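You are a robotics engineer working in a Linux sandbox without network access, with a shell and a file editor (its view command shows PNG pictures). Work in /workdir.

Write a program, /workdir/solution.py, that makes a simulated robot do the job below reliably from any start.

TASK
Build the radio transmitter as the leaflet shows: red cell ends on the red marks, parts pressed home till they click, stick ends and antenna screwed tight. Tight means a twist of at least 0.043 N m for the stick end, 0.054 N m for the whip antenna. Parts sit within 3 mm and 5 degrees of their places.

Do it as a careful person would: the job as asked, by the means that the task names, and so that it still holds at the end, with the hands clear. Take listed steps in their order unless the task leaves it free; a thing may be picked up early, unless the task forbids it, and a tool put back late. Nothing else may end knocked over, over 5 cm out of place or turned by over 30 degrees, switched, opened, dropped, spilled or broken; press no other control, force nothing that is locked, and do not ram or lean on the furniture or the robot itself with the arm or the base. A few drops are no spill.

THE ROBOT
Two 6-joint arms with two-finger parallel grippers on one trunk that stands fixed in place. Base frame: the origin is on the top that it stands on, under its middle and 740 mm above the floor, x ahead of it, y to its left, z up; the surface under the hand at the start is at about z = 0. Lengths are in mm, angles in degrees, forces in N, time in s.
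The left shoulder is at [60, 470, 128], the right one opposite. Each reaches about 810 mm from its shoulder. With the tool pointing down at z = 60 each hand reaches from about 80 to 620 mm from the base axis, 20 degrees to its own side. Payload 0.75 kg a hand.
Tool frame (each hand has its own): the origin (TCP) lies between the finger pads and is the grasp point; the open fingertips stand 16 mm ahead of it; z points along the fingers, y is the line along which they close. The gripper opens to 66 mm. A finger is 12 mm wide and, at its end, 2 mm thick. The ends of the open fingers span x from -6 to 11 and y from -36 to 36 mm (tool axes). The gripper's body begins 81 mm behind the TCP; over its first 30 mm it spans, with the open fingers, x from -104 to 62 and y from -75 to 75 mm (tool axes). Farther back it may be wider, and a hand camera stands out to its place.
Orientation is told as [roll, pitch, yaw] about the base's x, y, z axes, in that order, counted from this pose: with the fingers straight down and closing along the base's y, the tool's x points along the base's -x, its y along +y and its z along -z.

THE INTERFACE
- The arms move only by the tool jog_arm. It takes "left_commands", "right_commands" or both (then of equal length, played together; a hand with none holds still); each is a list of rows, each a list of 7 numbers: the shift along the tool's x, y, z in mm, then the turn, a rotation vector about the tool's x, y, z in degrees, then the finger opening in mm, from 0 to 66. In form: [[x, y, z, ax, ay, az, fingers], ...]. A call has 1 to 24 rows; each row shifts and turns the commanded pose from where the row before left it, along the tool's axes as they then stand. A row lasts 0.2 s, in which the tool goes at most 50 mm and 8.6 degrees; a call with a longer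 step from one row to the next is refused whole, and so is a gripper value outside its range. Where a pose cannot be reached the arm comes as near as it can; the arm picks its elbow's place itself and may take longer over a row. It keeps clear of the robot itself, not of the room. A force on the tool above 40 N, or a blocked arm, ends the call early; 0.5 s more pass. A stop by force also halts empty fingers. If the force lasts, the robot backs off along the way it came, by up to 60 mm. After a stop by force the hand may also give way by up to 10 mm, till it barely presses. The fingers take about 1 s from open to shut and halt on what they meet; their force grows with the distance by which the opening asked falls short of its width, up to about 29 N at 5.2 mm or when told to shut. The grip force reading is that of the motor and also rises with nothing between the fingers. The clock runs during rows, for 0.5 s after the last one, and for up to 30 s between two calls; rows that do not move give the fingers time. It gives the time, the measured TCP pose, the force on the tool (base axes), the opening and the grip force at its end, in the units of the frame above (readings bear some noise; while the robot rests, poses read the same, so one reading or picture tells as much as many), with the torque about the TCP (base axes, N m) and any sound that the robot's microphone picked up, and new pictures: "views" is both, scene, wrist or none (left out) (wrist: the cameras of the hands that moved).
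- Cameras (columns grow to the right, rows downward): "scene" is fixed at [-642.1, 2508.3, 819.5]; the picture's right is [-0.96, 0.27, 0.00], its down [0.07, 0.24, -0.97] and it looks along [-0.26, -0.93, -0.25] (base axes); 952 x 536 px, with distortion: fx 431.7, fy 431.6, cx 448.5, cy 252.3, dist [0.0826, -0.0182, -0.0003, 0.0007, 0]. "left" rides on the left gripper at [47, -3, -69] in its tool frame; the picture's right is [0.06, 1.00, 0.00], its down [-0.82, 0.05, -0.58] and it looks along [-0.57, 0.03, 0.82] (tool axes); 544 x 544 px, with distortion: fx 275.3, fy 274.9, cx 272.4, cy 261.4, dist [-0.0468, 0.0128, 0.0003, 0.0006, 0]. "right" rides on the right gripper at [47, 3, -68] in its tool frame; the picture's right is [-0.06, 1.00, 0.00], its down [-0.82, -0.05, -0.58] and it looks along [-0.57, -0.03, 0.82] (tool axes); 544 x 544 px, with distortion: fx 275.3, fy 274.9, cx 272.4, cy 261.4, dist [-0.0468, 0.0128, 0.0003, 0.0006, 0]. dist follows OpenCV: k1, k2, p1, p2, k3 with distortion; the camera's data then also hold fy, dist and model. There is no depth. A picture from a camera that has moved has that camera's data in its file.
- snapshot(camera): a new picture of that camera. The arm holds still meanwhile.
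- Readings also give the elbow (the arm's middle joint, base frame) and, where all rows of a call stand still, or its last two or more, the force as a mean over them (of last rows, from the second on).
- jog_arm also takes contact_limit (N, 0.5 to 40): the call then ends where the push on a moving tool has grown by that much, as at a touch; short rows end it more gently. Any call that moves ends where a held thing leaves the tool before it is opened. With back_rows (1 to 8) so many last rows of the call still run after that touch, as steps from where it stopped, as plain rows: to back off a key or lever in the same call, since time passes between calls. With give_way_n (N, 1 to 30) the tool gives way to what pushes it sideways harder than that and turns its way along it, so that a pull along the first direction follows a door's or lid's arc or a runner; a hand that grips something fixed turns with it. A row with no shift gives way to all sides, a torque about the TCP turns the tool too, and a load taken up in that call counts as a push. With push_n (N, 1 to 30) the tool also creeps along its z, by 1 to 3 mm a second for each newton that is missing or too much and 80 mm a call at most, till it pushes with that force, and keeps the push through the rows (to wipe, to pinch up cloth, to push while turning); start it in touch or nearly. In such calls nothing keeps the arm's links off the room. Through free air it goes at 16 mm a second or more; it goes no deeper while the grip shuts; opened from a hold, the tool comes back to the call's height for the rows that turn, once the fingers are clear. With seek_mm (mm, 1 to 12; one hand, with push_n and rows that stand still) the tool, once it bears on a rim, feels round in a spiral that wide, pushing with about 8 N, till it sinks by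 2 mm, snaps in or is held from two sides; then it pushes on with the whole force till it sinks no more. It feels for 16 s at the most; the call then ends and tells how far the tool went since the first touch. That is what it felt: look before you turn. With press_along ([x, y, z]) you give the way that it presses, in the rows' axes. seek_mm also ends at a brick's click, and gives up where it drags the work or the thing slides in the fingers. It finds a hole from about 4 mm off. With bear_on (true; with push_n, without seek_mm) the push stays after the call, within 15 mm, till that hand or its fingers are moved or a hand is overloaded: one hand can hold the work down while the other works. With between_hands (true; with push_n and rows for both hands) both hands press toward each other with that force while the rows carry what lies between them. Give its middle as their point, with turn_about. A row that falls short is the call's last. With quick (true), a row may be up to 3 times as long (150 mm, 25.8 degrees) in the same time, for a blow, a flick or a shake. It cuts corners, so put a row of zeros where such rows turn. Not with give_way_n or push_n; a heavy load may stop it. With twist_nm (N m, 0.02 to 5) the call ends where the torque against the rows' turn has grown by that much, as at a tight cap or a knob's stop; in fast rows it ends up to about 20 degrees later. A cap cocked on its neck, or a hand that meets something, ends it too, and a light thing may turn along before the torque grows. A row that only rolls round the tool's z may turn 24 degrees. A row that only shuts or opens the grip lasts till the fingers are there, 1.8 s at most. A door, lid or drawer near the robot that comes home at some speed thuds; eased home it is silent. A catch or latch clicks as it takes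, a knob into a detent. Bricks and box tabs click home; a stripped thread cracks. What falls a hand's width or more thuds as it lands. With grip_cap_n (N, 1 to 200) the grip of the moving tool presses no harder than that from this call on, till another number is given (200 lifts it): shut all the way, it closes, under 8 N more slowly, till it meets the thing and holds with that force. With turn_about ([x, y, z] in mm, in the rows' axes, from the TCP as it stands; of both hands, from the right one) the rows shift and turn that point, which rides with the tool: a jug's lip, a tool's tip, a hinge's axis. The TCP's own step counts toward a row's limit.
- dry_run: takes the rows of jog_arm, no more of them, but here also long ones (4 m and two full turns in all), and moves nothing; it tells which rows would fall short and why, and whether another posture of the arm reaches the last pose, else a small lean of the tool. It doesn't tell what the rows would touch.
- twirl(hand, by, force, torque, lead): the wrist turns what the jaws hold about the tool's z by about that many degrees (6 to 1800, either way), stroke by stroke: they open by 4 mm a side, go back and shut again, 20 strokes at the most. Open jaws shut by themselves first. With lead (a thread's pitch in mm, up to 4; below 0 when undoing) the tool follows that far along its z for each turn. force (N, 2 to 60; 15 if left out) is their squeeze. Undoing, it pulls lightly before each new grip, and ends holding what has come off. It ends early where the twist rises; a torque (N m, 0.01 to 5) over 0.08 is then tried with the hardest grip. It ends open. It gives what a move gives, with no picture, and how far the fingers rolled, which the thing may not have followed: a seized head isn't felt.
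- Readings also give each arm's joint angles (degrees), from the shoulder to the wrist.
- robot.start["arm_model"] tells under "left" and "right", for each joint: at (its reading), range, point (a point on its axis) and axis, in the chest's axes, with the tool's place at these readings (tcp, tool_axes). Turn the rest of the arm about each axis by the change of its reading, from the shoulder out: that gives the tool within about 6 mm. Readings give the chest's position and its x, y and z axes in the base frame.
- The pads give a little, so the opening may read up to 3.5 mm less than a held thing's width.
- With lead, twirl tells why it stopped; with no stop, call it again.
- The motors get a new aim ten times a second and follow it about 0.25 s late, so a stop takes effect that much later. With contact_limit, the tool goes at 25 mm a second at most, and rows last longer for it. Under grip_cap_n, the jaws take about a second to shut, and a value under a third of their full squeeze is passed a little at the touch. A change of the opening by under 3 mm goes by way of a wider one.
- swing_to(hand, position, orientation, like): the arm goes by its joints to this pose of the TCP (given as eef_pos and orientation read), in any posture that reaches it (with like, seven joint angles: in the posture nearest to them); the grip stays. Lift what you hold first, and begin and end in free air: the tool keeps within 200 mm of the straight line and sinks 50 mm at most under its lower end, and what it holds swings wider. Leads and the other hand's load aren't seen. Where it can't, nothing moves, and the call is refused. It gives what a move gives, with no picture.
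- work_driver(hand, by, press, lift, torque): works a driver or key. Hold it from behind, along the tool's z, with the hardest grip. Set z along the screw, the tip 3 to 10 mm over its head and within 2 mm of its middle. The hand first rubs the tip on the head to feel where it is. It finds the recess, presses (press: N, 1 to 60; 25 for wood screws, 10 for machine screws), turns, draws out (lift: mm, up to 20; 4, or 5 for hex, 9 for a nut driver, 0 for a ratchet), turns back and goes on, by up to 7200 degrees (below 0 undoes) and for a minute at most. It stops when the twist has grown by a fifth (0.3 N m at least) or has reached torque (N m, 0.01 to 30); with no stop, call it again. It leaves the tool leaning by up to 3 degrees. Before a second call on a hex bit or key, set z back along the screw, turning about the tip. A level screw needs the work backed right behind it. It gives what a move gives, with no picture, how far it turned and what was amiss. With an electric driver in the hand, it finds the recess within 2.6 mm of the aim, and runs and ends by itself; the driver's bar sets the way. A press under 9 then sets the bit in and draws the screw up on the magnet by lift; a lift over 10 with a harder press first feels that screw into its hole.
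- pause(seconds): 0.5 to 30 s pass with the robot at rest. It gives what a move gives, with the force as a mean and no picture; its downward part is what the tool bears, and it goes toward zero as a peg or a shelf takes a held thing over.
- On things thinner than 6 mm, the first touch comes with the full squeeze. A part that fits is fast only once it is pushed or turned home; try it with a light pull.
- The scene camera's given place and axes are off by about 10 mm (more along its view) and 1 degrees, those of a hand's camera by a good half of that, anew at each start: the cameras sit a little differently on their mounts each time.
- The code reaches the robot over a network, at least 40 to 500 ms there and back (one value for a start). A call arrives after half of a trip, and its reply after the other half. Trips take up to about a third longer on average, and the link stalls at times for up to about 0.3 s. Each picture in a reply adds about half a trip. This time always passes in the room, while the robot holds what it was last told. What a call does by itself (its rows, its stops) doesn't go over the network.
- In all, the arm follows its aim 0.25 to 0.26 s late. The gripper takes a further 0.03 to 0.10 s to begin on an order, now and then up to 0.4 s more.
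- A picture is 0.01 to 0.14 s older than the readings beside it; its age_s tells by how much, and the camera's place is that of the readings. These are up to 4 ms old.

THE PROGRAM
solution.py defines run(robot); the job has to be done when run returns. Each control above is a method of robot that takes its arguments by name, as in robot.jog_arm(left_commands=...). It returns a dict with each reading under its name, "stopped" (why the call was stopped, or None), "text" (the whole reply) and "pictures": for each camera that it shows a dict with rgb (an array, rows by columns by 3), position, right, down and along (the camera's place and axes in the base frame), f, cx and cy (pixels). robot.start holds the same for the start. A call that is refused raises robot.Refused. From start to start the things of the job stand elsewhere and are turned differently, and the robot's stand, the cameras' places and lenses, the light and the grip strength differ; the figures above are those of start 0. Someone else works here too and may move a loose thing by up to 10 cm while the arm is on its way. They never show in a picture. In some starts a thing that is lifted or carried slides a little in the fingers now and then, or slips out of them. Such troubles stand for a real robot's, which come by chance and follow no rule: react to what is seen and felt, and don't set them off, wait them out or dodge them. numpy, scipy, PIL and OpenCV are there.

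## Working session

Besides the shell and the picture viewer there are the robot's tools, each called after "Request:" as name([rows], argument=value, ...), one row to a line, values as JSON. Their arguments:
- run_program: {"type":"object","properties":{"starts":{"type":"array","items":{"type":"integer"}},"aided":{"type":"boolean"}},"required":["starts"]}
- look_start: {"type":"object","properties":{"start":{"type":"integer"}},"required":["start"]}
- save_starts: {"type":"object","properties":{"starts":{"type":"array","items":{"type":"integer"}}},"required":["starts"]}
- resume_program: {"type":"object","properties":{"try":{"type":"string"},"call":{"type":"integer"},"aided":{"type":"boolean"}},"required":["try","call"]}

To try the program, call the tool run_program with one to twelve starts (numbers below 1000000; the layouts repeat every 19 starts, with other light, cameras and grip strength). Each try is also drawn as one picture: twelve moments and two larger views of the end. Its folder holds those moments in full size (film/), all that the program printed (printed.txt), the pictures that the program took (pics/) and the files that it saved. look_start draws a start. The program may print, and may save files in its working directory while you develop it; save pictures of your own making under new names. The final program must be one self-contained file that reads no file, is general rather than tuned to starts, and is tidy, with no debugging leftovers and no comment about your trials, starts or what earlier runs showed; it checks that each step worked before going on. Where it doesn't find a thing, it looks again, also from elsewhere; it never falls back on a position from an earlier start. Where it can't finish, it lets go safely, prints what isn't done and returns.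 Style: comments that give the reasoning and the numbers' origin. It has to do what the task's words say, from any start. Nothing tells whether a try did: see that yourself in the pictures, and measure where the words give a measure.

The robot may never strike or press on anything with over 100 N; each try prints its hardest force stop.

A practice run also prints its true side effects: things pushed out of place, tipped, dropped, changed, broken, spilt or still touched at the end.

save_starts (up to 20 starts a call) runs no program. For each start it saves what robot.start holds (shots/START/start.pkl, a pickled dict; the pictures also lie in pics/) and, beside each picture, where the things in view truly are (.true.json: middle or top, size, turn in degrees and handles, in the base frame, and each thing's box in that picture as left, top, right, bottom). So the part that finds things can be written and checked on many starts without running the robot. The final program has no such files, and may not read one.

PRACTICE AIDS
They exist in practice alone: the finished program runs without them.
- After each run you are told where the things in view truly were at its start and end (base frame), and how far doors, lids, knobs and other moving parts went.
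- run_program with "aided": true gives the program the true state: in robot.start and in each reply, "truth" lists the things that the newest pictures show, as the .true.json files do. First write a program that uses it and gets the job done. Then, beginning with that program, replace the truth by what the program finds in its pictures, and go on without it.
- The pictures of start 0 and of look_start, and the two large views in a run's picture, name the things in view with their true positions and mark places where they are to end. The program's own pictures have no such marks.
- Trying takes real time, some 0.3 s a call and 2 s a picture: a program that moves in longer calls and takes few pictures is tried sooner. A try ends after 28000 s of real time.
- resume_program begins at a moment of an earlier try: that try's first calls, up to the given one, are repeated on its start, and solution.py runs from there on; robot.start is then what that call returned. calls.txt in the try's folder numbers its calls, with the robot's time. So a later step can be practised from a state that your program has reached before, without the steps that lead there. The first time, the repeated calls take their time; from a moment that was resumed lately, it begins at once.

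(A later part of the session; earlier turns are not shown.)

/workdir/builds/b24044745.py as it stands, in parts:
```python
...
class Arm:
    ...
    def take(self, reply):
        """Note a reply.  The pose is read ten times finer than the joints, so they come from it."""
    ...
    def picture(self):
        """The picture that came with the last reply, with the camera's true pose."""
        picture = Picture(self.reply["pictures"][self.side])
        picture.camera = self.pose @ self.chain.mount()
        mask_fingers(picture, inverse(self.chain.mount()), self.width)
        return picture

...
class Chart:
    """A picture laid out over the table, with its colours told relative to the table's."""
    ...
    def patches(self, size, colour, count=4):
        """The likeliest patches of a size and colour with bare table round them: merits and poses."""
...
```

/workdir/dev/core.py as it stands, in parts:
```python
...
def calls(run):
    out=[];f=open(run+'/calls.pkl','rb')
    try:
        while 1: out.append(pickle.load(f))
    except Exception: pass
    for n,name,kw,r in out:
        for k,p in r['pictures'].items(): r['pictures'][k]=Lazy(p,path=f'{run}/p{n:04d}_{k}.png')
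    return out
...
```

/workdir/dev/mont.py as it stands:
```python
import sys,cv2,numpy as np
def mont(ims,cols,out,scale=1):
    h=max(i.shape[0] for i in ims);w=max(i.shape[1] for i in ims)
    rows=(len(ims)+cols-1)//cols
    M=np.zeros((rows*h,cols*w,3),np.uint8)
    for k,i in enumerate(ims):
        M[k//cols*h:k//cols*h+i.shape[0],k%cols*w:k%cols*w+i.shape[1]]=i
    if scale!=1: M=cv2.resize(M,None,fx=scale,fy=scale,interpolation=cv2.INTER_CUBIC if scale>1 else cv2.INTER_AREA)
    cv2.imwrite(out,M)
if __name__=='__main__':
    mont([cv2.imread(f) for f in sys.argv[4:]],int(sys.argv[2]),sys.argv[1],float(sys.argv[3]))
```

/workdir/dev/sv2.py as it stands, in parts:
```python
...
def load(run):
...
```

```bash
cd /workdir; grep -v -E "sight|fingers|find case" runs/038_start3/log.txt | cut -c1-200 | head -150
```

```text
[45 170s]     spare stick end 0.24 [ 436. -373.]
[45 170s] SURVEY 15 15 cover 484,59,99 0.83; bezel 157,272,55 0.70; bezel 431,242,70 0.60; screen 181,165,176 0.90; gimbal 213,82,67 0.97; gimbal 292,182,62 0.95; cell 381,-186,162 0.79; cell 417,-125
[45 170s] TOPPLE button 12.75
[45 170s] TOPPLE button inf
[45 170s] TOPPLE wheel 0.00
[46 186s]    stances *0:0.90/41.7 90:0.67/18.3 180:0.76/34.1
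[46 186s]    part 0.90 47.20 [ 0.59 -0.43  0.21  0.01 -0.01  0.  ]
[52 198s]    down [0.6  0.79 0.27]
[54 203s]    held 0.96 32.50 change [ 0.02  0.04  0.    1.32 -0.97  0.06] vs ideal [ 0.05  0.09  1.    1.32 -0.97  0.06] w 16.00 
[55 211s]    held 0.94 31.61 change [ 0.12  0.23 -0.09 -0.03  0.01  0.  ] vs ideal [ 0.17  0.32  0.92  1.29 -0.96  0.06] w 16.00 
[57 216s]    touch down 2.00 1.51 [ 0.85 -0.86] F [0.6 1.3 1. ]
[58 218s]    touch down -0.50 -0.41 [ 0.85 -0.53] F [0.5 0.8 1.6]
[59 219s]    touch down -3.00 -0.89 [ 0.85 -0.65] F [-0.8 -0.8  8.2]
[60 221s]    let go at [ 1.52 -1.03 -0.61] 76.31
[62 226s]    stances 0:0.45/-3.1 *90:0.97/29.0 180:0.41/-7.6
[62 226s]    part 0.97 29.85 [ -0.13   2.08  15.68 171.33   0.     0.01]
[62 226s] TOPPLE wheel 0.00
[64 236s]    stances *0:0.91/40.8 90:0.66/15.9 180:0.75/30.7
[64 236s]    part 0.91 45.34 [ 1.01 -2.49  0.29 -0.01 -0.    0.  ]
[67 241s]    down [0.39 0.19 0.21]
[69 247s]    held 0.99 31.08 change [ 0.07  0.15  0.41 -1.26 -0.29 -0.11] vs ideal [ 0.07  0.22  0.7  -1.26 -0.29 -0.11] w 16.00 
[71 259s]    held 0.88 27.91 change [-0.02  0.18  0.1   0.48  0.01  0.  ] vs ideal [ 0.06  0.4   0.8  -0.78 -0.29 -0.11] w 16.00 
[73 263s]    touch down 2.00 1.65 [ 1.75 -1.46] F [-2.7  6.9  0.7]
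[74 265s]    touch down -0.50 0.83 [ 0.72 -0.42] F [ 2.6 -5.8 -0.9]
[75 266s]    let go at [ 0.81 -0.48  1.93] 75.97
[77 270s]    stances 0:0.38/-7.6 *90:0.75/18.1 180:0.30/-16.5
[77 270s]    part 0.75 27.01 [-0.06  3.73  0.27 13.88 -0.   -0.  ]
[77 270s] TOPPLE wheel inf
[77 270s] TOPPLE stick end 0.01
[79 276s]    stances 180:0.82/35.6 90:0.65/14.0 *0:0.97/43.7
[79 276s]    part 0.97 45.28 [ 0.15 -0.33  0.33 -0.01  0.01 -0.  ]
[82 281s]    down [0.3  0.16 0.19]
[84 286s]    held 0.88 21.92 change [-0.8  -0.42  0.9   1.07 -1.86 -0.  ] vs ideal [-0.63 -0.31  1.35  1.07 -1.86 -0.  ] w 12.50 
[86 295s]    held 1.00 24.99 change [-0.46 -0.24  0.19 -0.42  0.72 -0.  ] vs ideal [-1.09 -0.55  1.52  0.65 -1.14 -0.  ] w 12.50 
[88 299s]    touch down 2.00 0.53 [-0.14  0.7 ] F [-0.3 -1.4  0.6]
[89 301s]    touch down -0.50 0.32 [-0.17  0.9 ] F [ 0.2 -3.2  2.8]
[90 302s]    let go at [-0.29  0.99  0.42] 75.86
[92 308s]    stances 180:0.36/-9.5 *90:0.94/30.1 0:0.38/-6.7
[92 308s]    part 0.94 32.27 [-0.08 -4.56  2.01 -3.18 -0.01  0.  ]
[92 308s] TOPPLE stick end 0.07
[94 319s]    stances 180:0.68/20.0 90:0.61/9.7 *0:0.75/22.9
[94 319s]    part 0.75 34.33 [ 0.85 -1.26  0.23  0.    0.01  0.  ]
[97 324s]    down [0.6  0.51 0.15]
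[99 329s]    held 0.94 23.52 change [-2.3   1.46  2.7  -0.56 -0.88  0.01] vs ideal [-2.1   1.34  3.11 -0.56 -0.88  0.01] w 12.50 
[101 341s]    held 0.98 24.51 change [-0.09  0.06  0.08  0.08  0.13 -0.  ] vs ideal [-2.2   1.4   3.18 -0.48 -0.75  0.  ] w 12.50 
[103 346s]    touch down 2.00 2.38 [-0.78  0.85] F [-1.  -2.4  0.3]
[104 348s]    touch down -0.50 1.56 [-0.06  1.44] F [-2.7 -0.4 10.7]
[105 351s]    let go at [0.16 1.53 1.66] 75.97
[107 356s]    stances 180:0.47/-1.9 *90:0.77/16.5 0:0.49/-0.3
[107 356s]    part 0.77 23.67 [-0.07  0.23  1.19  3.46 -0.   -0.  ]
[107 356s] TOPPLE stick end 5.31
[108 363s]    stances 180:0.60/10.8 *90:0.97/52.1 0:0.68/17.3
[108 363s]    part 0.97 53.94 [-0.29 -1.19 -0.54  0.3  -0.01 -0.  ]
[111 368s]    down [0.74 0.6  0.11]
[113 375s]    held 0.74 27.28 change [-0.22  0.03 -0.37  0.18  0.15  0.05] vs ideal [-0.7   0.03 -0.56  0.18  0.15  0.05] w 12.50 
[114 384s]    held 0.81 29.69 change [ 0.05  0.06 -0.1   0.06 -0.3   0.02] vs ideal [-0.65  0.09 -0.65  0.23 -0.16  0.08] w 12.50 
[116 389s]    touch down 2.00 1.94 [-0.52  0.3 ] F [-1.1  0.7  1.1]
[117 392s]    touch down -0.50 0.44 [-0.14  0.29] F [-1.7  2.6  6.8]
[118 394s]    touch down -3.00 0.35 [ 0.36 -0.11] F [-2.1 -1.5 14.1]
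[119 397s]    let go at [ 0.59 -0.    0.24] 13.97
[121 402s]    stances *180:0.44/-3.9 90:0.34/-9.9 0:0.59/4.8
[121 402s]    part 0.59 15.47 [ -3.15  -0.14  14.97   0.   180.    -0.  ]
[122 407s]    stances 90:0.15/-47.3 *0:0.87/62.8 0:0.82/30.0
[122 407s]    part 0.87 74.42 [ 0.61 -0.59  0.15 -0.13  0.04  0.  ]
[126 414s]    down [0.42 0.39 0.08]
[131 425s] STATE saved
[148 489s]     spare stick end 0.24 [ 436. -372.]
[148 490s]     spare stick end 0.25 [ 444. -372.]
[148 494s]     spare antenna 0.37 [743. 341.]
[148 494s] SURVEY 15 15 cover 485,58,99 0.82; bezel 157,272,55 0.70; bezel 431,242,70 0.60; screen 181,166,176 0.86; gimbal 213,82,67 0.95; gimbal 292,183,62 0.95; cell 381,-186,162 0.79; cell 416,-12
[148 494s] STATE saved
[148 494s] FOUND [('stick end', [0.9, -0.5, 0.0]), ('antenna', [0.5, 0.8, 0.0])]
[149 507s]    stances *0:0.36/-13.0 90:0.78/30.8 180:0.32/-21.3
[149 507s]    part 0.78 42.87 [  1.53  -8.06   8.47 -71.12  68.07  71.13]
[149 508s] PLAN wheel [ 151.13 -186.73    8.47] [-0.04  1.    0.  ] 9.00 ('left', 0, 38.0, 76.0, array([120.91,  58.43,   2.06]))
[151 513s]    stances 0:0.56/5.8 *90:0.84/34.0 180:0.49/-1.4
[151 513s]    part 0.84 42.02 [-0.2  -0.97 -2.87  2.09  0.   -0.  ]
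[154 516s]    down [0.29 0.47 0.15]
[156 520s]    held 0.98 31.02 change [-0.63 -0.05 -0.48  0.24 -1.19 -0.08] vs ideal [-0.92 -0.05  0.04  0.24 -1.19 -0.08] w 16.00 
[157 526s]    held 0.98 30.15 change [-0.07  0.06  0.27 -0.03 -0.77  0.02] vs ideal [-0.99  0.01  0.3   0.21 -1.96 -0.07] w 16.00 
[159 530s]    touch down 2.00 1.65 [-0.01 -1.02] F [ 0.4 -1.9  0.7]
[160 531s]    touch down -0.50 -0.64 [-0.45 -0.54] F [ 1.2 -2.8  7.4]
[161 533s]    touch down -3.00 -0.63 [-0.58 -0.47] F [-0.1 -0.9  9.6]
[162 535s]    let go at [-0.6  -0.5  -0.52] 14.14
[164 539s]    stances *0:0.79/18.1 90:0.39/-7.6 180:0.65/12.4
[164 539s]    part 0.79 24.56 [-2.47  0.12 -0.08  0.    0.   -0.  ]
[164 539s] STANDS wheel [120.55  57.35  -0.08]
[165 542s]    stances *0:0.36/-10.7 90:0.72/15.1 180:0.37/-13.0
[165 542s]    part 0.72 24.35 [   7.     -1.92    8.6  -126.55    1.61  126.54]
[165 542s] PLAN wheel [126.77 -43.67   8.61] [-1.    0.03 -0.  ] 18.06 ('right', 0, -20, 0.0, array([120. , -37.5,   8.5]))
[167 549s]    stances 0:0.45/-3.0 *90:0.99/32.8 180:0.42/-6.4
[167 549s]    part 0.99 33.27 [ -0.    -2.94  14.65 178.09  -0.     0.  ]
[167 549s] PLAN wheel [112.2  -40.36   8.61] [1.   0.01 0.  ] 9.29 ('left', 0, 38.0, 76.0, array([121.81, -45.  ,   2.06]))
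[170 559s]    stances 0:0.63/13.2 *90:0.83/33.3 180:0.54/4.9
[170 559s]    part 0.83 42.20 [ 0.31 -3.09  0.71 -0.19 -0.    0.  ]
[173 563s]    down [0.87 0.73 0.13]
[175 568s]    held 0.97 31.11 change [-0.71 -0.1  -0.9  -0.26 -0.53  0.07] vs ideal [ 0.41 -0.1  -0.53 -0.26 -0.53  0.07] w 16.00 
[177 577s]    held 1.00 32.12 change [ 0.1   0.02 -0.08 -0.03 -0.38  0.01] vs ideal [ 0.51 -0.08 -0.61 -0.29 -0.91  0.08] w 16.00 
[179 581s]    touch down 2.00 1.81 [-0.04 -0.11] F [-0.7  2.4  0.8]
[180 583s]    touch down -0.50 0.92 [ 0.3 -0.7] F [ 0.3 -0.9  3.3]
[181 584s]    let go at [ 0.31 -1.2   0.75] 13.86
[183 588s]    stances *0:0.63/7.9 90:0.27/-14.9 180:0.44/-5.4
[183 588s]    part 0.63 19.04 [-2.33  0.97 -0.05  0.    0.   -0.  ]
[183 588s] STANDS wheel [122.64 -46.66  -0.05]
[185 595s]    stances 90:0.38/-12.1 90:0.42/-7.9 *0:0.80/43.0
[185 595s]    part 0.80 56.75 [-0.2   0.53  0.05 -0.   -0.   -2.03]
[185 595s] STANDS button [478.52 -95.9    0.05]
[186 601s]    stances 90:0.12/-42.1 90:0.36/-15.5 *0:0.88/56.7
[186 601s]    part 0.88 66.08 [-1.17 -0.3   0.06  0.01 -0.01 -0.84]
[186 601s] STANDS button [457.06 -60.24   0.06]
[187 605s]    stances 180:0.84/32.4 90:0.58/6.6 *0:0.89/30.7
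[187 605s]    part 0.89 35.10 [ 0.27 -0.66  0.26 -0.01  0.01 -0.  ]
[187 605s] STANDS stick end [ 195.06 -267.43    0.26]
[187 606s] PLAN stick end [219.59  -5.88   7.01] [ 0.86 -0.51  0.  ] 18.00 ('left', 180, -10, 0.0, array([165. ,   7.5,   7. ]))
[189 612s]    stances 180:0.09/-25.0 *90:0.06/-26.7 0:0.00/-inf
[189 612s]    part 0.06 1.83 [  0.01 -10.63   9.7  -17.67   0.     0.  ]
[190 614s]    stances 180:0.00/-inf *90:0.00/-inf 0:0.00/-inf
[190 614s]    part 0.00 0.00 [-7.99 11.62  2.91  0.   90.   -0.  ]
[190 614s] TROUBLE the stick end is not where it was
[190 614s] PLAN antenna [ 227.45 -209.56    6.51] [0.54 0.84 0.  ] 18.00 ('right', 180, -10, 0.0, array([ 195. , -207.5,    6.5]))
[192 619s]    stances 0:0.29/-11.4 *90:0.81/50.5
[192 619s]    part 0.81 65.93 [-0.    0.38  0.72 -0.69  0.   -0.  ]
[195 623s] TROUBLE something is in the way of the right hand
[196 625s] END
```

```bash
cd /workdir && grep -E "TOPPLE|stances|let go|TROUBLE|held|\*" runs/038_start11/log.txt | cut -c1-170 | head -90; cat dev/see.py
```

```text
[45 158s] TOPPLE button 0.00
[46 174s]    stances 90:0.57/8.6 90:0.53/3.1 *0:0.94/72.8
[53 187s]    held 0.74 40.81 change [-0.19  0.05  0.5   0.11 -1.44 -0.11] vs ideal [ 1.19  0.05  1.59  0.11 -1.44 -0.11] w 12.90 
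[54 195s]    held 0.67 36.66 change [-0.11  0.02 -0.03  0.09  1.06 -0.06] vs ideal [ 1.07  0.07  1.56  0.2  -0.38 -0.17] w 12.90 
[59 205s]    let go at [-0.24 -0.    0.37] 76.07
[61 210s]    stances *90:0.80/25.3 90:0.52/1.7 0:0.37/-17.7
[61 210s] TOPPLE button 0.20
[63 218s]    stances 90:0.33/-17.6 90:0.24/-31.2 *0:0.88/63.3
[68 225s]    held 0.63 37.48 change [ 0.08  0.49  0.9  -0.49 -0.42 -0.24] vs ideal [ 0.08  1.09  0.69 -0.49 -0.42 -0.24] w 14.70 
[70 236s]    held 0.70 42.22 change [ 0.03  0.62  0.31  0.33  0.   -0.01] vs ideal [ 0.12  1.72  0.99 -0.16 -0.41 -0.24] w 14.70 
[75 245s]    let go at [ 0.12 -0.9  -1.22] 76.08
[77 251s]    stances *90:0.53/2.3 90:0.71/20.8 0:0.37/-18.0
[77 251s] TOPPLE wheel 0.00
[78 257s]    stances *0:0.82/31.6 90:0.64/13.9 180:0.67/21.2
[84 268s]    held 0.97 30.22 change [ 0.3   0.65  1.41  1.43 -0.53 -0.09] vs ideal [-0.6  -0.91  0.78  1.43 -0.53 -0.09] w 15.70 
[86 277s]    held 0.94 29.51 change [ 0.01 -0.04  0.03 -0.59  0.32  0.01] vs ideal [-0.59 -0.95  0.81  0.84 -0.21 -0.08] w 15.70 
[91 286s]    let go at [0.3  1.43 0.78] 75.85
[93 290s]    stances 0:0.50/0.3 *90:0.76/19.0 180:0.39/-9.2
[93 290s] TOPPLE wheel 0.00
[95 297s]    stances *0:0.84/35.9 90:0.55/5.7 180:0.70/25.8
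[102 310s]    held 0.98 28.90 change [-0.04  0.14 -0.14 -0.54 -0.78  0.02] vs ideal [ 0.38 -0.11 -0.14 -0.54 -0.78  0.02] w 15.70 
[103 318s]    held 0.97 28.92 change [-0.38  0.22  0.06  0.2   0.31 -0.  ] vs ideal [ 0.    0.11 -0.08 -0.34 -0.47  0.02] w 15.70 
[109 332s]    let go at [-0.42 -0.12 -2.04] 76.20
[111 336s]    stances 0:0.43/-4.5 *90:0.95/29.2 180:0.37/-10.8
[111 336s] TOPPLE wheel 0.02
[112 341s]    stances 0:0.63/13.2 *90:0.90/51.9 180:0.50/-0.1
[117 352s]    held 0.90 40.68 change [ 0.15 -0.03 -0.31 -0.18  0.92 -0.06] vs ideal [-0.36 -0.03 -0.99 -0.18  0.92 -0.06] w 15.70 
[118 361s]    held 0.93 41.95 change [ 0.26 -0.01 -0.03 -0.01  0.19 -0.  ] vs ideal [-0.1  -0.04 -1.03 -0.19  1.11 -0.06] w 15.70 
[123 372s]    let go at [-0.61 -0.94 -0.62] 13.85
[125 377s]    stances *180:0.55/3.9 90:0.33/-11.0 0:0.57/4.2
[125 377s] TOPPLE stick end 0.00
[127 384s]    stances 180:0.79/29.8 90:0.60/8.8 *0:0.93/37.7
[132 394s]    held 0.94 22.18 change [-0.48 -0.66  1.32  1.58 -0.78 -0.05] vs ideal [-0.43 -0.58  1.22  1.58 -0.78 -0.05] w 12.20 
[134 405s]    held 0.99 23.56 change [-0.35 -0.58  0.34 -0.61  0.36 -0.01] vs ideal [-0.79 -1.17  1.54  0.97 -0.42 -0.05] w 12.20 
[139 415s]    let go at [0.57 1.04 1.01] 76.66
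[141 418s]    stances 180:0.51/0.6 *90:0.70/14.2 0:0.50/-0.2
[141 418s] TOPPLE stick end 0.01
[143 425s]    stances 180:0.81/32.5 90:0.59/8.0 *0:0.89/33.9
[148 434s]    held 0.94 23.08 change [-3.06  0.07  2.73  0.16 -1.05 -0.06] vs ideal [-3.59  0.07  3.01  0.16 -1.05 -0.06] w 12.60 
[150 441s]    held 1.00 24.42 change [-0.11 -0.    0.03 -0.01  0.3   0.  ] vs ideal [-3.69  0.07  3.04  0.16 -0.75 -0.06] w 12.60 
[157 455s]    let go at [ 3.38 -0.17  2.51] 75.47
[159 459s]    stances 180:0.43/-5.0 *90:0.83/21.5 0:0.38/-6.1
[159 459s] TOPPLE stick end 0.50
[160 463s]    stances 180:0.62/12.5 *90:0.88/40.0 0:0.71/19.1
[165 472s]    held 0.84 27.66 change [-0.14 -0.05  0.64  0.19  0.58  0.05] vs ideal [-0.69 -0.05  0.51  0.19  0.58  0.05] w 12.20 
[166 478s]    held 0.72 24.00 change [-0.23  0.04 -0.32  0.04  0.64  0.01] vs ideal [-0.92 -0.01  0.19  0.23  1.22  0.07] w 12.20 
[170 484s]    let go at [0.01 0.79 1.28] 14.06
[172 487s]    stances *180:0.52/1.1 90:0.32/-10.4 0:0.55/2.6
[173 491s]    stances 90:0.13/-48.7 *0:0.82/53.2 0:0.82/28.9
    tool=load.tool_for(shifted(goal,Z*6));travel(g.arm,leaned(tool,goal[:3,3]+Z*20,tool[:3,1],25),load);g.arm.grip(60);withdraw(g.arm,ANTENNA)
    arm.move(aloft(arm.pose), aloft(target), target, pace=(30, 45, 25), **options)
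from core import *
import types;_m=types.ModuleType('prog');_m.__dict__.update(globals());sys.modules['prog']=_m
KINDS={k.name:k for k in LEAFLET}
def fits(run):
    out=[];f=open(run+'/fits.pkl','rb')
    try:
        while 1: out.append(pickle.load(f))
    except Exception: return out
def show(run,ns,crop=(0,400,0,544),scale=1.1,cols=3,dots=True):
    C={c[0]:c for c in calls(run)};F=fits(run);ims=[]
    for n in ns:
        side=[k for k in C[n][3]['pictures'] if k!='scene'][0];pic=Picture(C[n][3]['pictures'][side]);items=[]
        for m,tag,sd,what,T,mount,w in [f[:7] for f in F if f[0]==n and f[1] in('case','held','pick','left')]:
            if mount is not None: mask_fingers(pic,inverse(mount),w)
            if tag=='case':
                sh=Shape(2.).add(CASE,np.eye(4))
                for k,P in what: sh.add(KINDS[k].shape,P)
                for _,h in items: sh.add(_,inverse(T)@h,edges=False)
            else: sh=KINDS[what].shape
            items.append((sh,T))
        im=draw(pic,items if dots else [],3,mask=False);im=im[crop[0]*3:crop[1]*3,crop[2]*3:crop[3]*3];im=cv2.resize(im,None,fx=scale/3,fy=scale/3,interpolation=cv2.INTER_AREA);cv2.putText(im,str(n),(5,22),0,.8,(0,0,255),2);ims.append(im)
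    mont(ims,cols,'/workdir/tmp/a.png')
if __name__=='__main__':
    import argparse;p=argparse.ArgumentParser();p.add_argument('n',nargs='+',type=int);p.add_argument('-r',default=last());p.add_argument('-c',default='0,400,0,544');p.add_argument('-s',type=float,default=.8);p.add_argument('-k',type=int,default=3);p.add_argument('-p',action='store_true');a=p.parse_args()
    show(a.r if '/' in a.r else glob.glob('/workdir/runs/'+a.r+'*')[0],a.n,tuple(map(int,a.c.split(','))),a.s,a.k,not a.p)
```

```bash
cd /workdir/dev && cat core.py | head -60; python - <<'E'
import cv2,glob,sys
from mont import mont
ims=[]
for s,n in [(3,121),(3,183),(3,187),(3,79),(11,125),(11,172),(3,108),(11,160),(11,112),(3,170),(11,77),(3,77)]:
    f=glob.glob(f'/workdir/runs/038_start{s}/p{n:04d}_*.png')[0];im=cv2.imread(f)[130:290,190:350]
    im=cv2.resize(im,None,fx=2.6,fy=2.6,interpolation=cv2.INTER_CUBIC);cv2.putText(im,f'{s}:{n}',(5,22),0,.7,(0,255,255),2);ims.append(im)
mont(ims,4,'/workdir/tmp/a.png')
ims=[]
for s,n in [(3,189),(3,190),(3,192)]:
    f=glob.glob(f'/workdir/runs/038_start{s}/p{n:04d}_*.png')[0];ims.append(cv2.imread(f))
mont(ims,3,'/workdir/tmp/b.png')
E
```

```text
import glob,sys
sys.path.insert(0,'/workdir/dev')
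for _f in sorted(glob.glob('/workdir/src/[a-y]_*.py')): exec(compile(open(_f).read(),_f,'exec'))
import pickle,time
from mont import mont
np.set_printoptions(precision=2,suppress=True,linewidth=170)
def draw(pic,items,scale=2,gam=.75,mask=True):
    im=(255*(np.clip(pic.colours[...,::-1],0,255)/255)**gam).astype(np.uint8)
    im=cv2.resize(im,None,fx=scale,fy=scale,interpolation=cv2.INTER_CUBIC)
    if mask:
        cs,_=cv2.findContours(cv2.resize(pic.free,None,fx=scale,fy=scale,interpolation=0),cv2.RETR_LIST,cv2.CHAIN_APPROX_SIMPLE);cv2.drawContours(im,cs,-1,(0,160,255),1)
    for shape,T in items:
        p,uv,n,t,w=shape.outline(pic,T)
        if len(p)==0: continue
        off,st=pic.edges(uv,n,t,2)
        for q,o,s in zip(uv,off,st): cv2.circle(im,tuple((((q+.5)*scale-.5)*16).astype(int).tolist()),14,(0,255,0) if abs(o)<1 and s>.09 else (255,0,255),-1,cv2.LINE_AA,4)
    return im
def fit_dims(keys,views,rounds=(4,3,2,2),verbose=True,sig=3):
    """views: list of dict(pic,make,pose,prior[,expected]); joint GN on D[keys] and the poses (Schur)."""
    D0={k:D[k] for k in keys}
    for v in views: v.setdefault('expected',v['pose'])
    for reach in rounds:
        n=len(keys);H=np.eye(n)/sig**2;b=np.array([D0[k]-D[k] for k in keys])/sig**2;rs=[]
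        for v in views:
            pic=v['pic'];shape=v['make']();f=fit_edges(pic,shape,v['pose'],v['prior'],v['expected'],(reach,reach));T=v['pose']=f.pose;v['fit']=f
            eq=edge_equations(pic,shape,T,reach)
            if eq is None: continue
            P,found,nn,J,w,clear=eq;uv=pic.project(apply(T,P));r=((found-uv)*nn).sum(1);t=w*clear/(1+(3.5*r/reach)**2)**2/EDGE_NOISE**2
            eye=inverse(T)[:3,3];allp=lambda s:np.concatenate([s.edges,*s._flanks(eye)])[:,0];A=allp(shape)
            from scipy.spatial import cKDTree
            idx=cKDTree(A).query(P)[1];K=np.zeros((len(P),n))
            for i,k in enumerate(keys):
                for e in (1e-4,-1e-4):
                    D[k]+=e;B=allp(v['make']());D[k]-=e
                    if len(B)==len(A): K[:,i]=((pic.project(apply(T,B[idx]))-uv)*nn).sum(1)/e;break
            Hjj=J.T@(J*t[:,None])+v['prior'];Hjk=J.T@(K*t[:,None]);S=np.linalg.solve(Hjj,Hjk)
            H+=K.T@(K*t[:,None])-Hjk.T@S;b+=K.T@(t*r)-S.T@(J.T@(t*r)+v['prior']@gap(T,v['expected']));rs+=list(r[clear>.5])
        d=np.linalg.solve(H,b)
        for k,x in zip(keys,d): D[k]+=x
    sd=np.sqrt(np.diag(np.linalg.inv(H)))
    if verbose: print('median miss %.2f'%np.median(np.abs(rs)),'support %.2f'%np.mean([v['fit'].support for v in views]),' '.join('%s=%.2f(%.2f)'%(k,D[k],s) for k,s in zip(keys,sd)))
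NAMES={'screen module':'screen','button module':'button','stick gimbal':'gimbal','gimbal bezel':'bezel','trim wheel':'wheel','stick end':'end','round cell':'cell','battery cover':'cover','whip antenna':'antenna'}
def zoom(pic,items,n=300,pad=1.35,**kw):
    shape,T=items[0];uv=shape.outline(pic,T,clipped=False)[1];c=(uv.min(0)+uv.max(0))/2;h=max(np.ptp(uv,axis=0).max()/2*pad,12);k=int(min(6,np.ceil(n/2/h)))
    im=draw(pic,items,k,**kw);M=np.array([[n/2/h/k,0,n/2-(c[0]+.5)*n/2/h],[0,n/2/h/k,n/2-(c[1]+.5)*n/2/h]])
    return cv2.warpAffine(im,M,(n,n))
def calls(run):
    out=[];f=open(run+'/calls.pkl','rb')
    try:
        while 1: out.append(pickle.load(f))
    except Exception: pass
    for n,name,kw,r in out:
        for k,p in r['pictures'].items(): r['pictures'][k]=Lazy(p,path=f'{run}/p{n:04d}_{k}.png')
    return out
class Lazy(dict):
    def __missing__(s,k):
        if k!='rgb': raise KeyError(k)
        return cv2.imread(s['path'])[...,::-1].copy()
def last(k=1): return sorted(glob.glob('/workdir/runs/*'))[-k]
```

View /workdir/tmp/a.png

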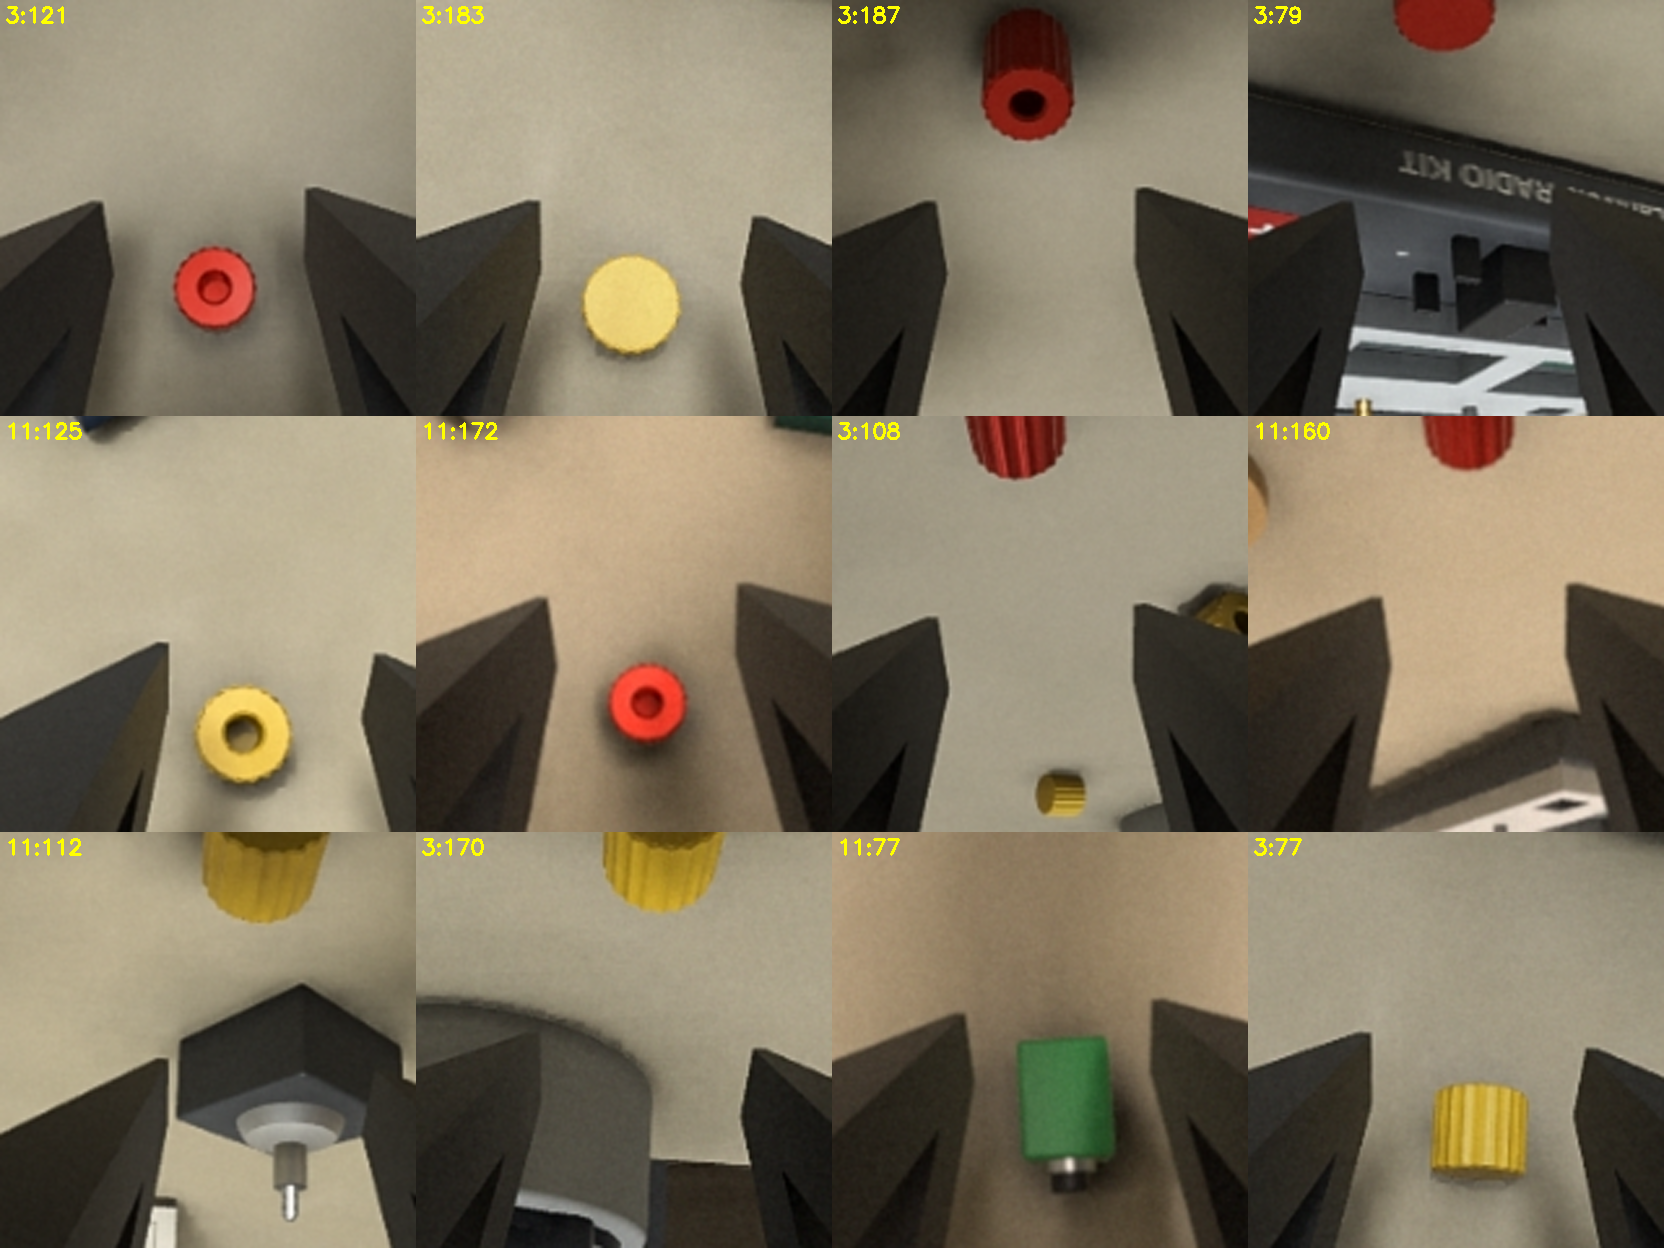

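View /workdir/tmp/b.png

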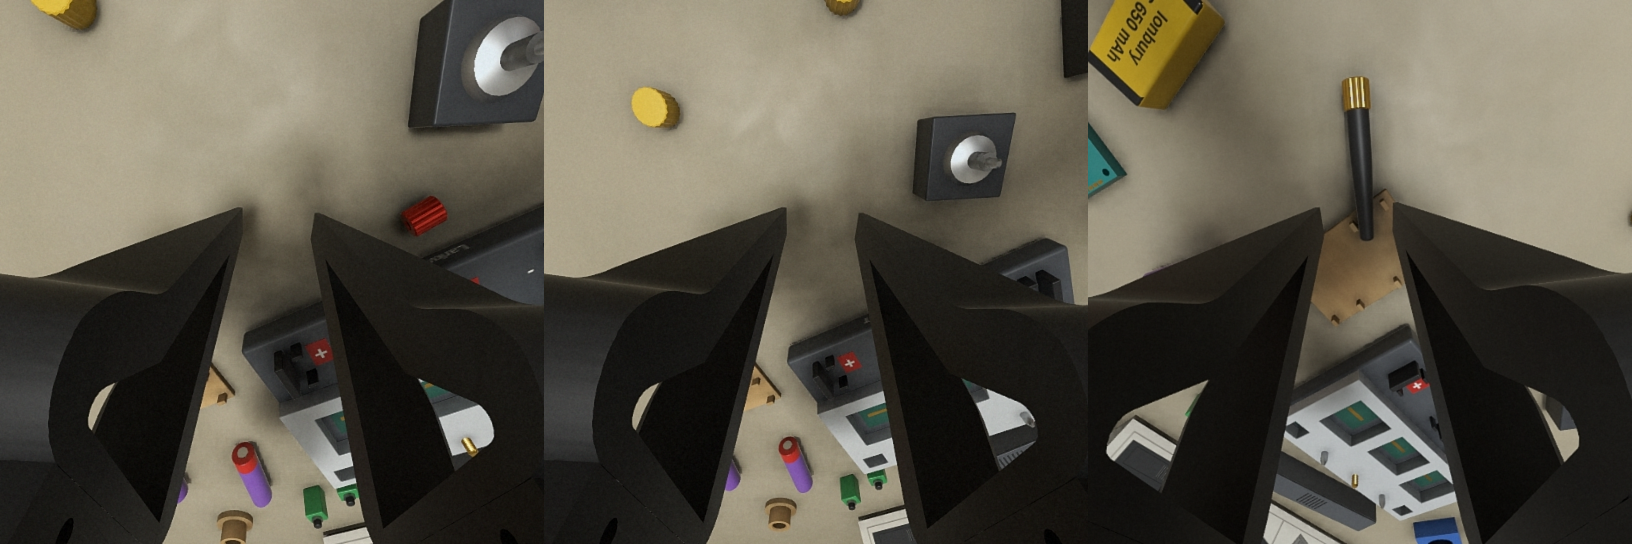

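```bash
cd /workdir/dev && cat > rollchk.py <<'E'
from see import *
import io
def state(run,n):
    u=pickle.Unpickler(open(f'{run}/state{n}.pkl','rb'));u.persistent_load=({k.name:k for k in LEAFLET}|{str(i):s for i,s in enumerate(STANCES+FALLEN)}).get
    sys.modules['prog'].the_proxy=lambda:None
    return u.load()
def pictures(run,job):
    arms={a.side:a for a in job.arms}
    for n,name,kw,r in calls(run):
        for side in r['pictures']:
            if side!='scene' and n: a=arms[side];a.take(r);yield n,a
if __name__=='__main__':
    run='/workdir/runs/038_start3';job=state(run,148)
    for n,a in pictures(run,job):
        if n<88: continue
        ch=Chart(a.picture())
        print(n,a.reply['clock'],[(round(m,2),s[:2,3].round().tolist()) for m,s in ch.patches((14,14),(33,.7)) if 100<s[0,3]<300 and -60<s[1,3]<80 and m>.45])
E
python rollchk.py | grep "\[(" 
```

```text
92 273.5 [(0.72, [226.0, -10.0])]
131 377.7 [(0.94, [226.0, -12.0])]
133 384.3 [(0.77, [226.0, -8.0])]
136 394.6 [(0.95, [224.0, -8.0])]
137 397.7 [(0.93, [226.0, -10.0])]
138 400.6 [(0.82, [228.0, -8.0])]
144 418.0 [(0.79, [222.0, -12.0])]
145 421.1 [(0.94, [226.0, -10.0])]
146 424.0 [(0.91, [226.0, -10.0])]
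165 497.2 [(0.67, [222.0, -12.0])]
183 548.8 [(0.66, [226.0, -14.0])]
189 577.3 [(0.7, [264.0, 50.0])]
```

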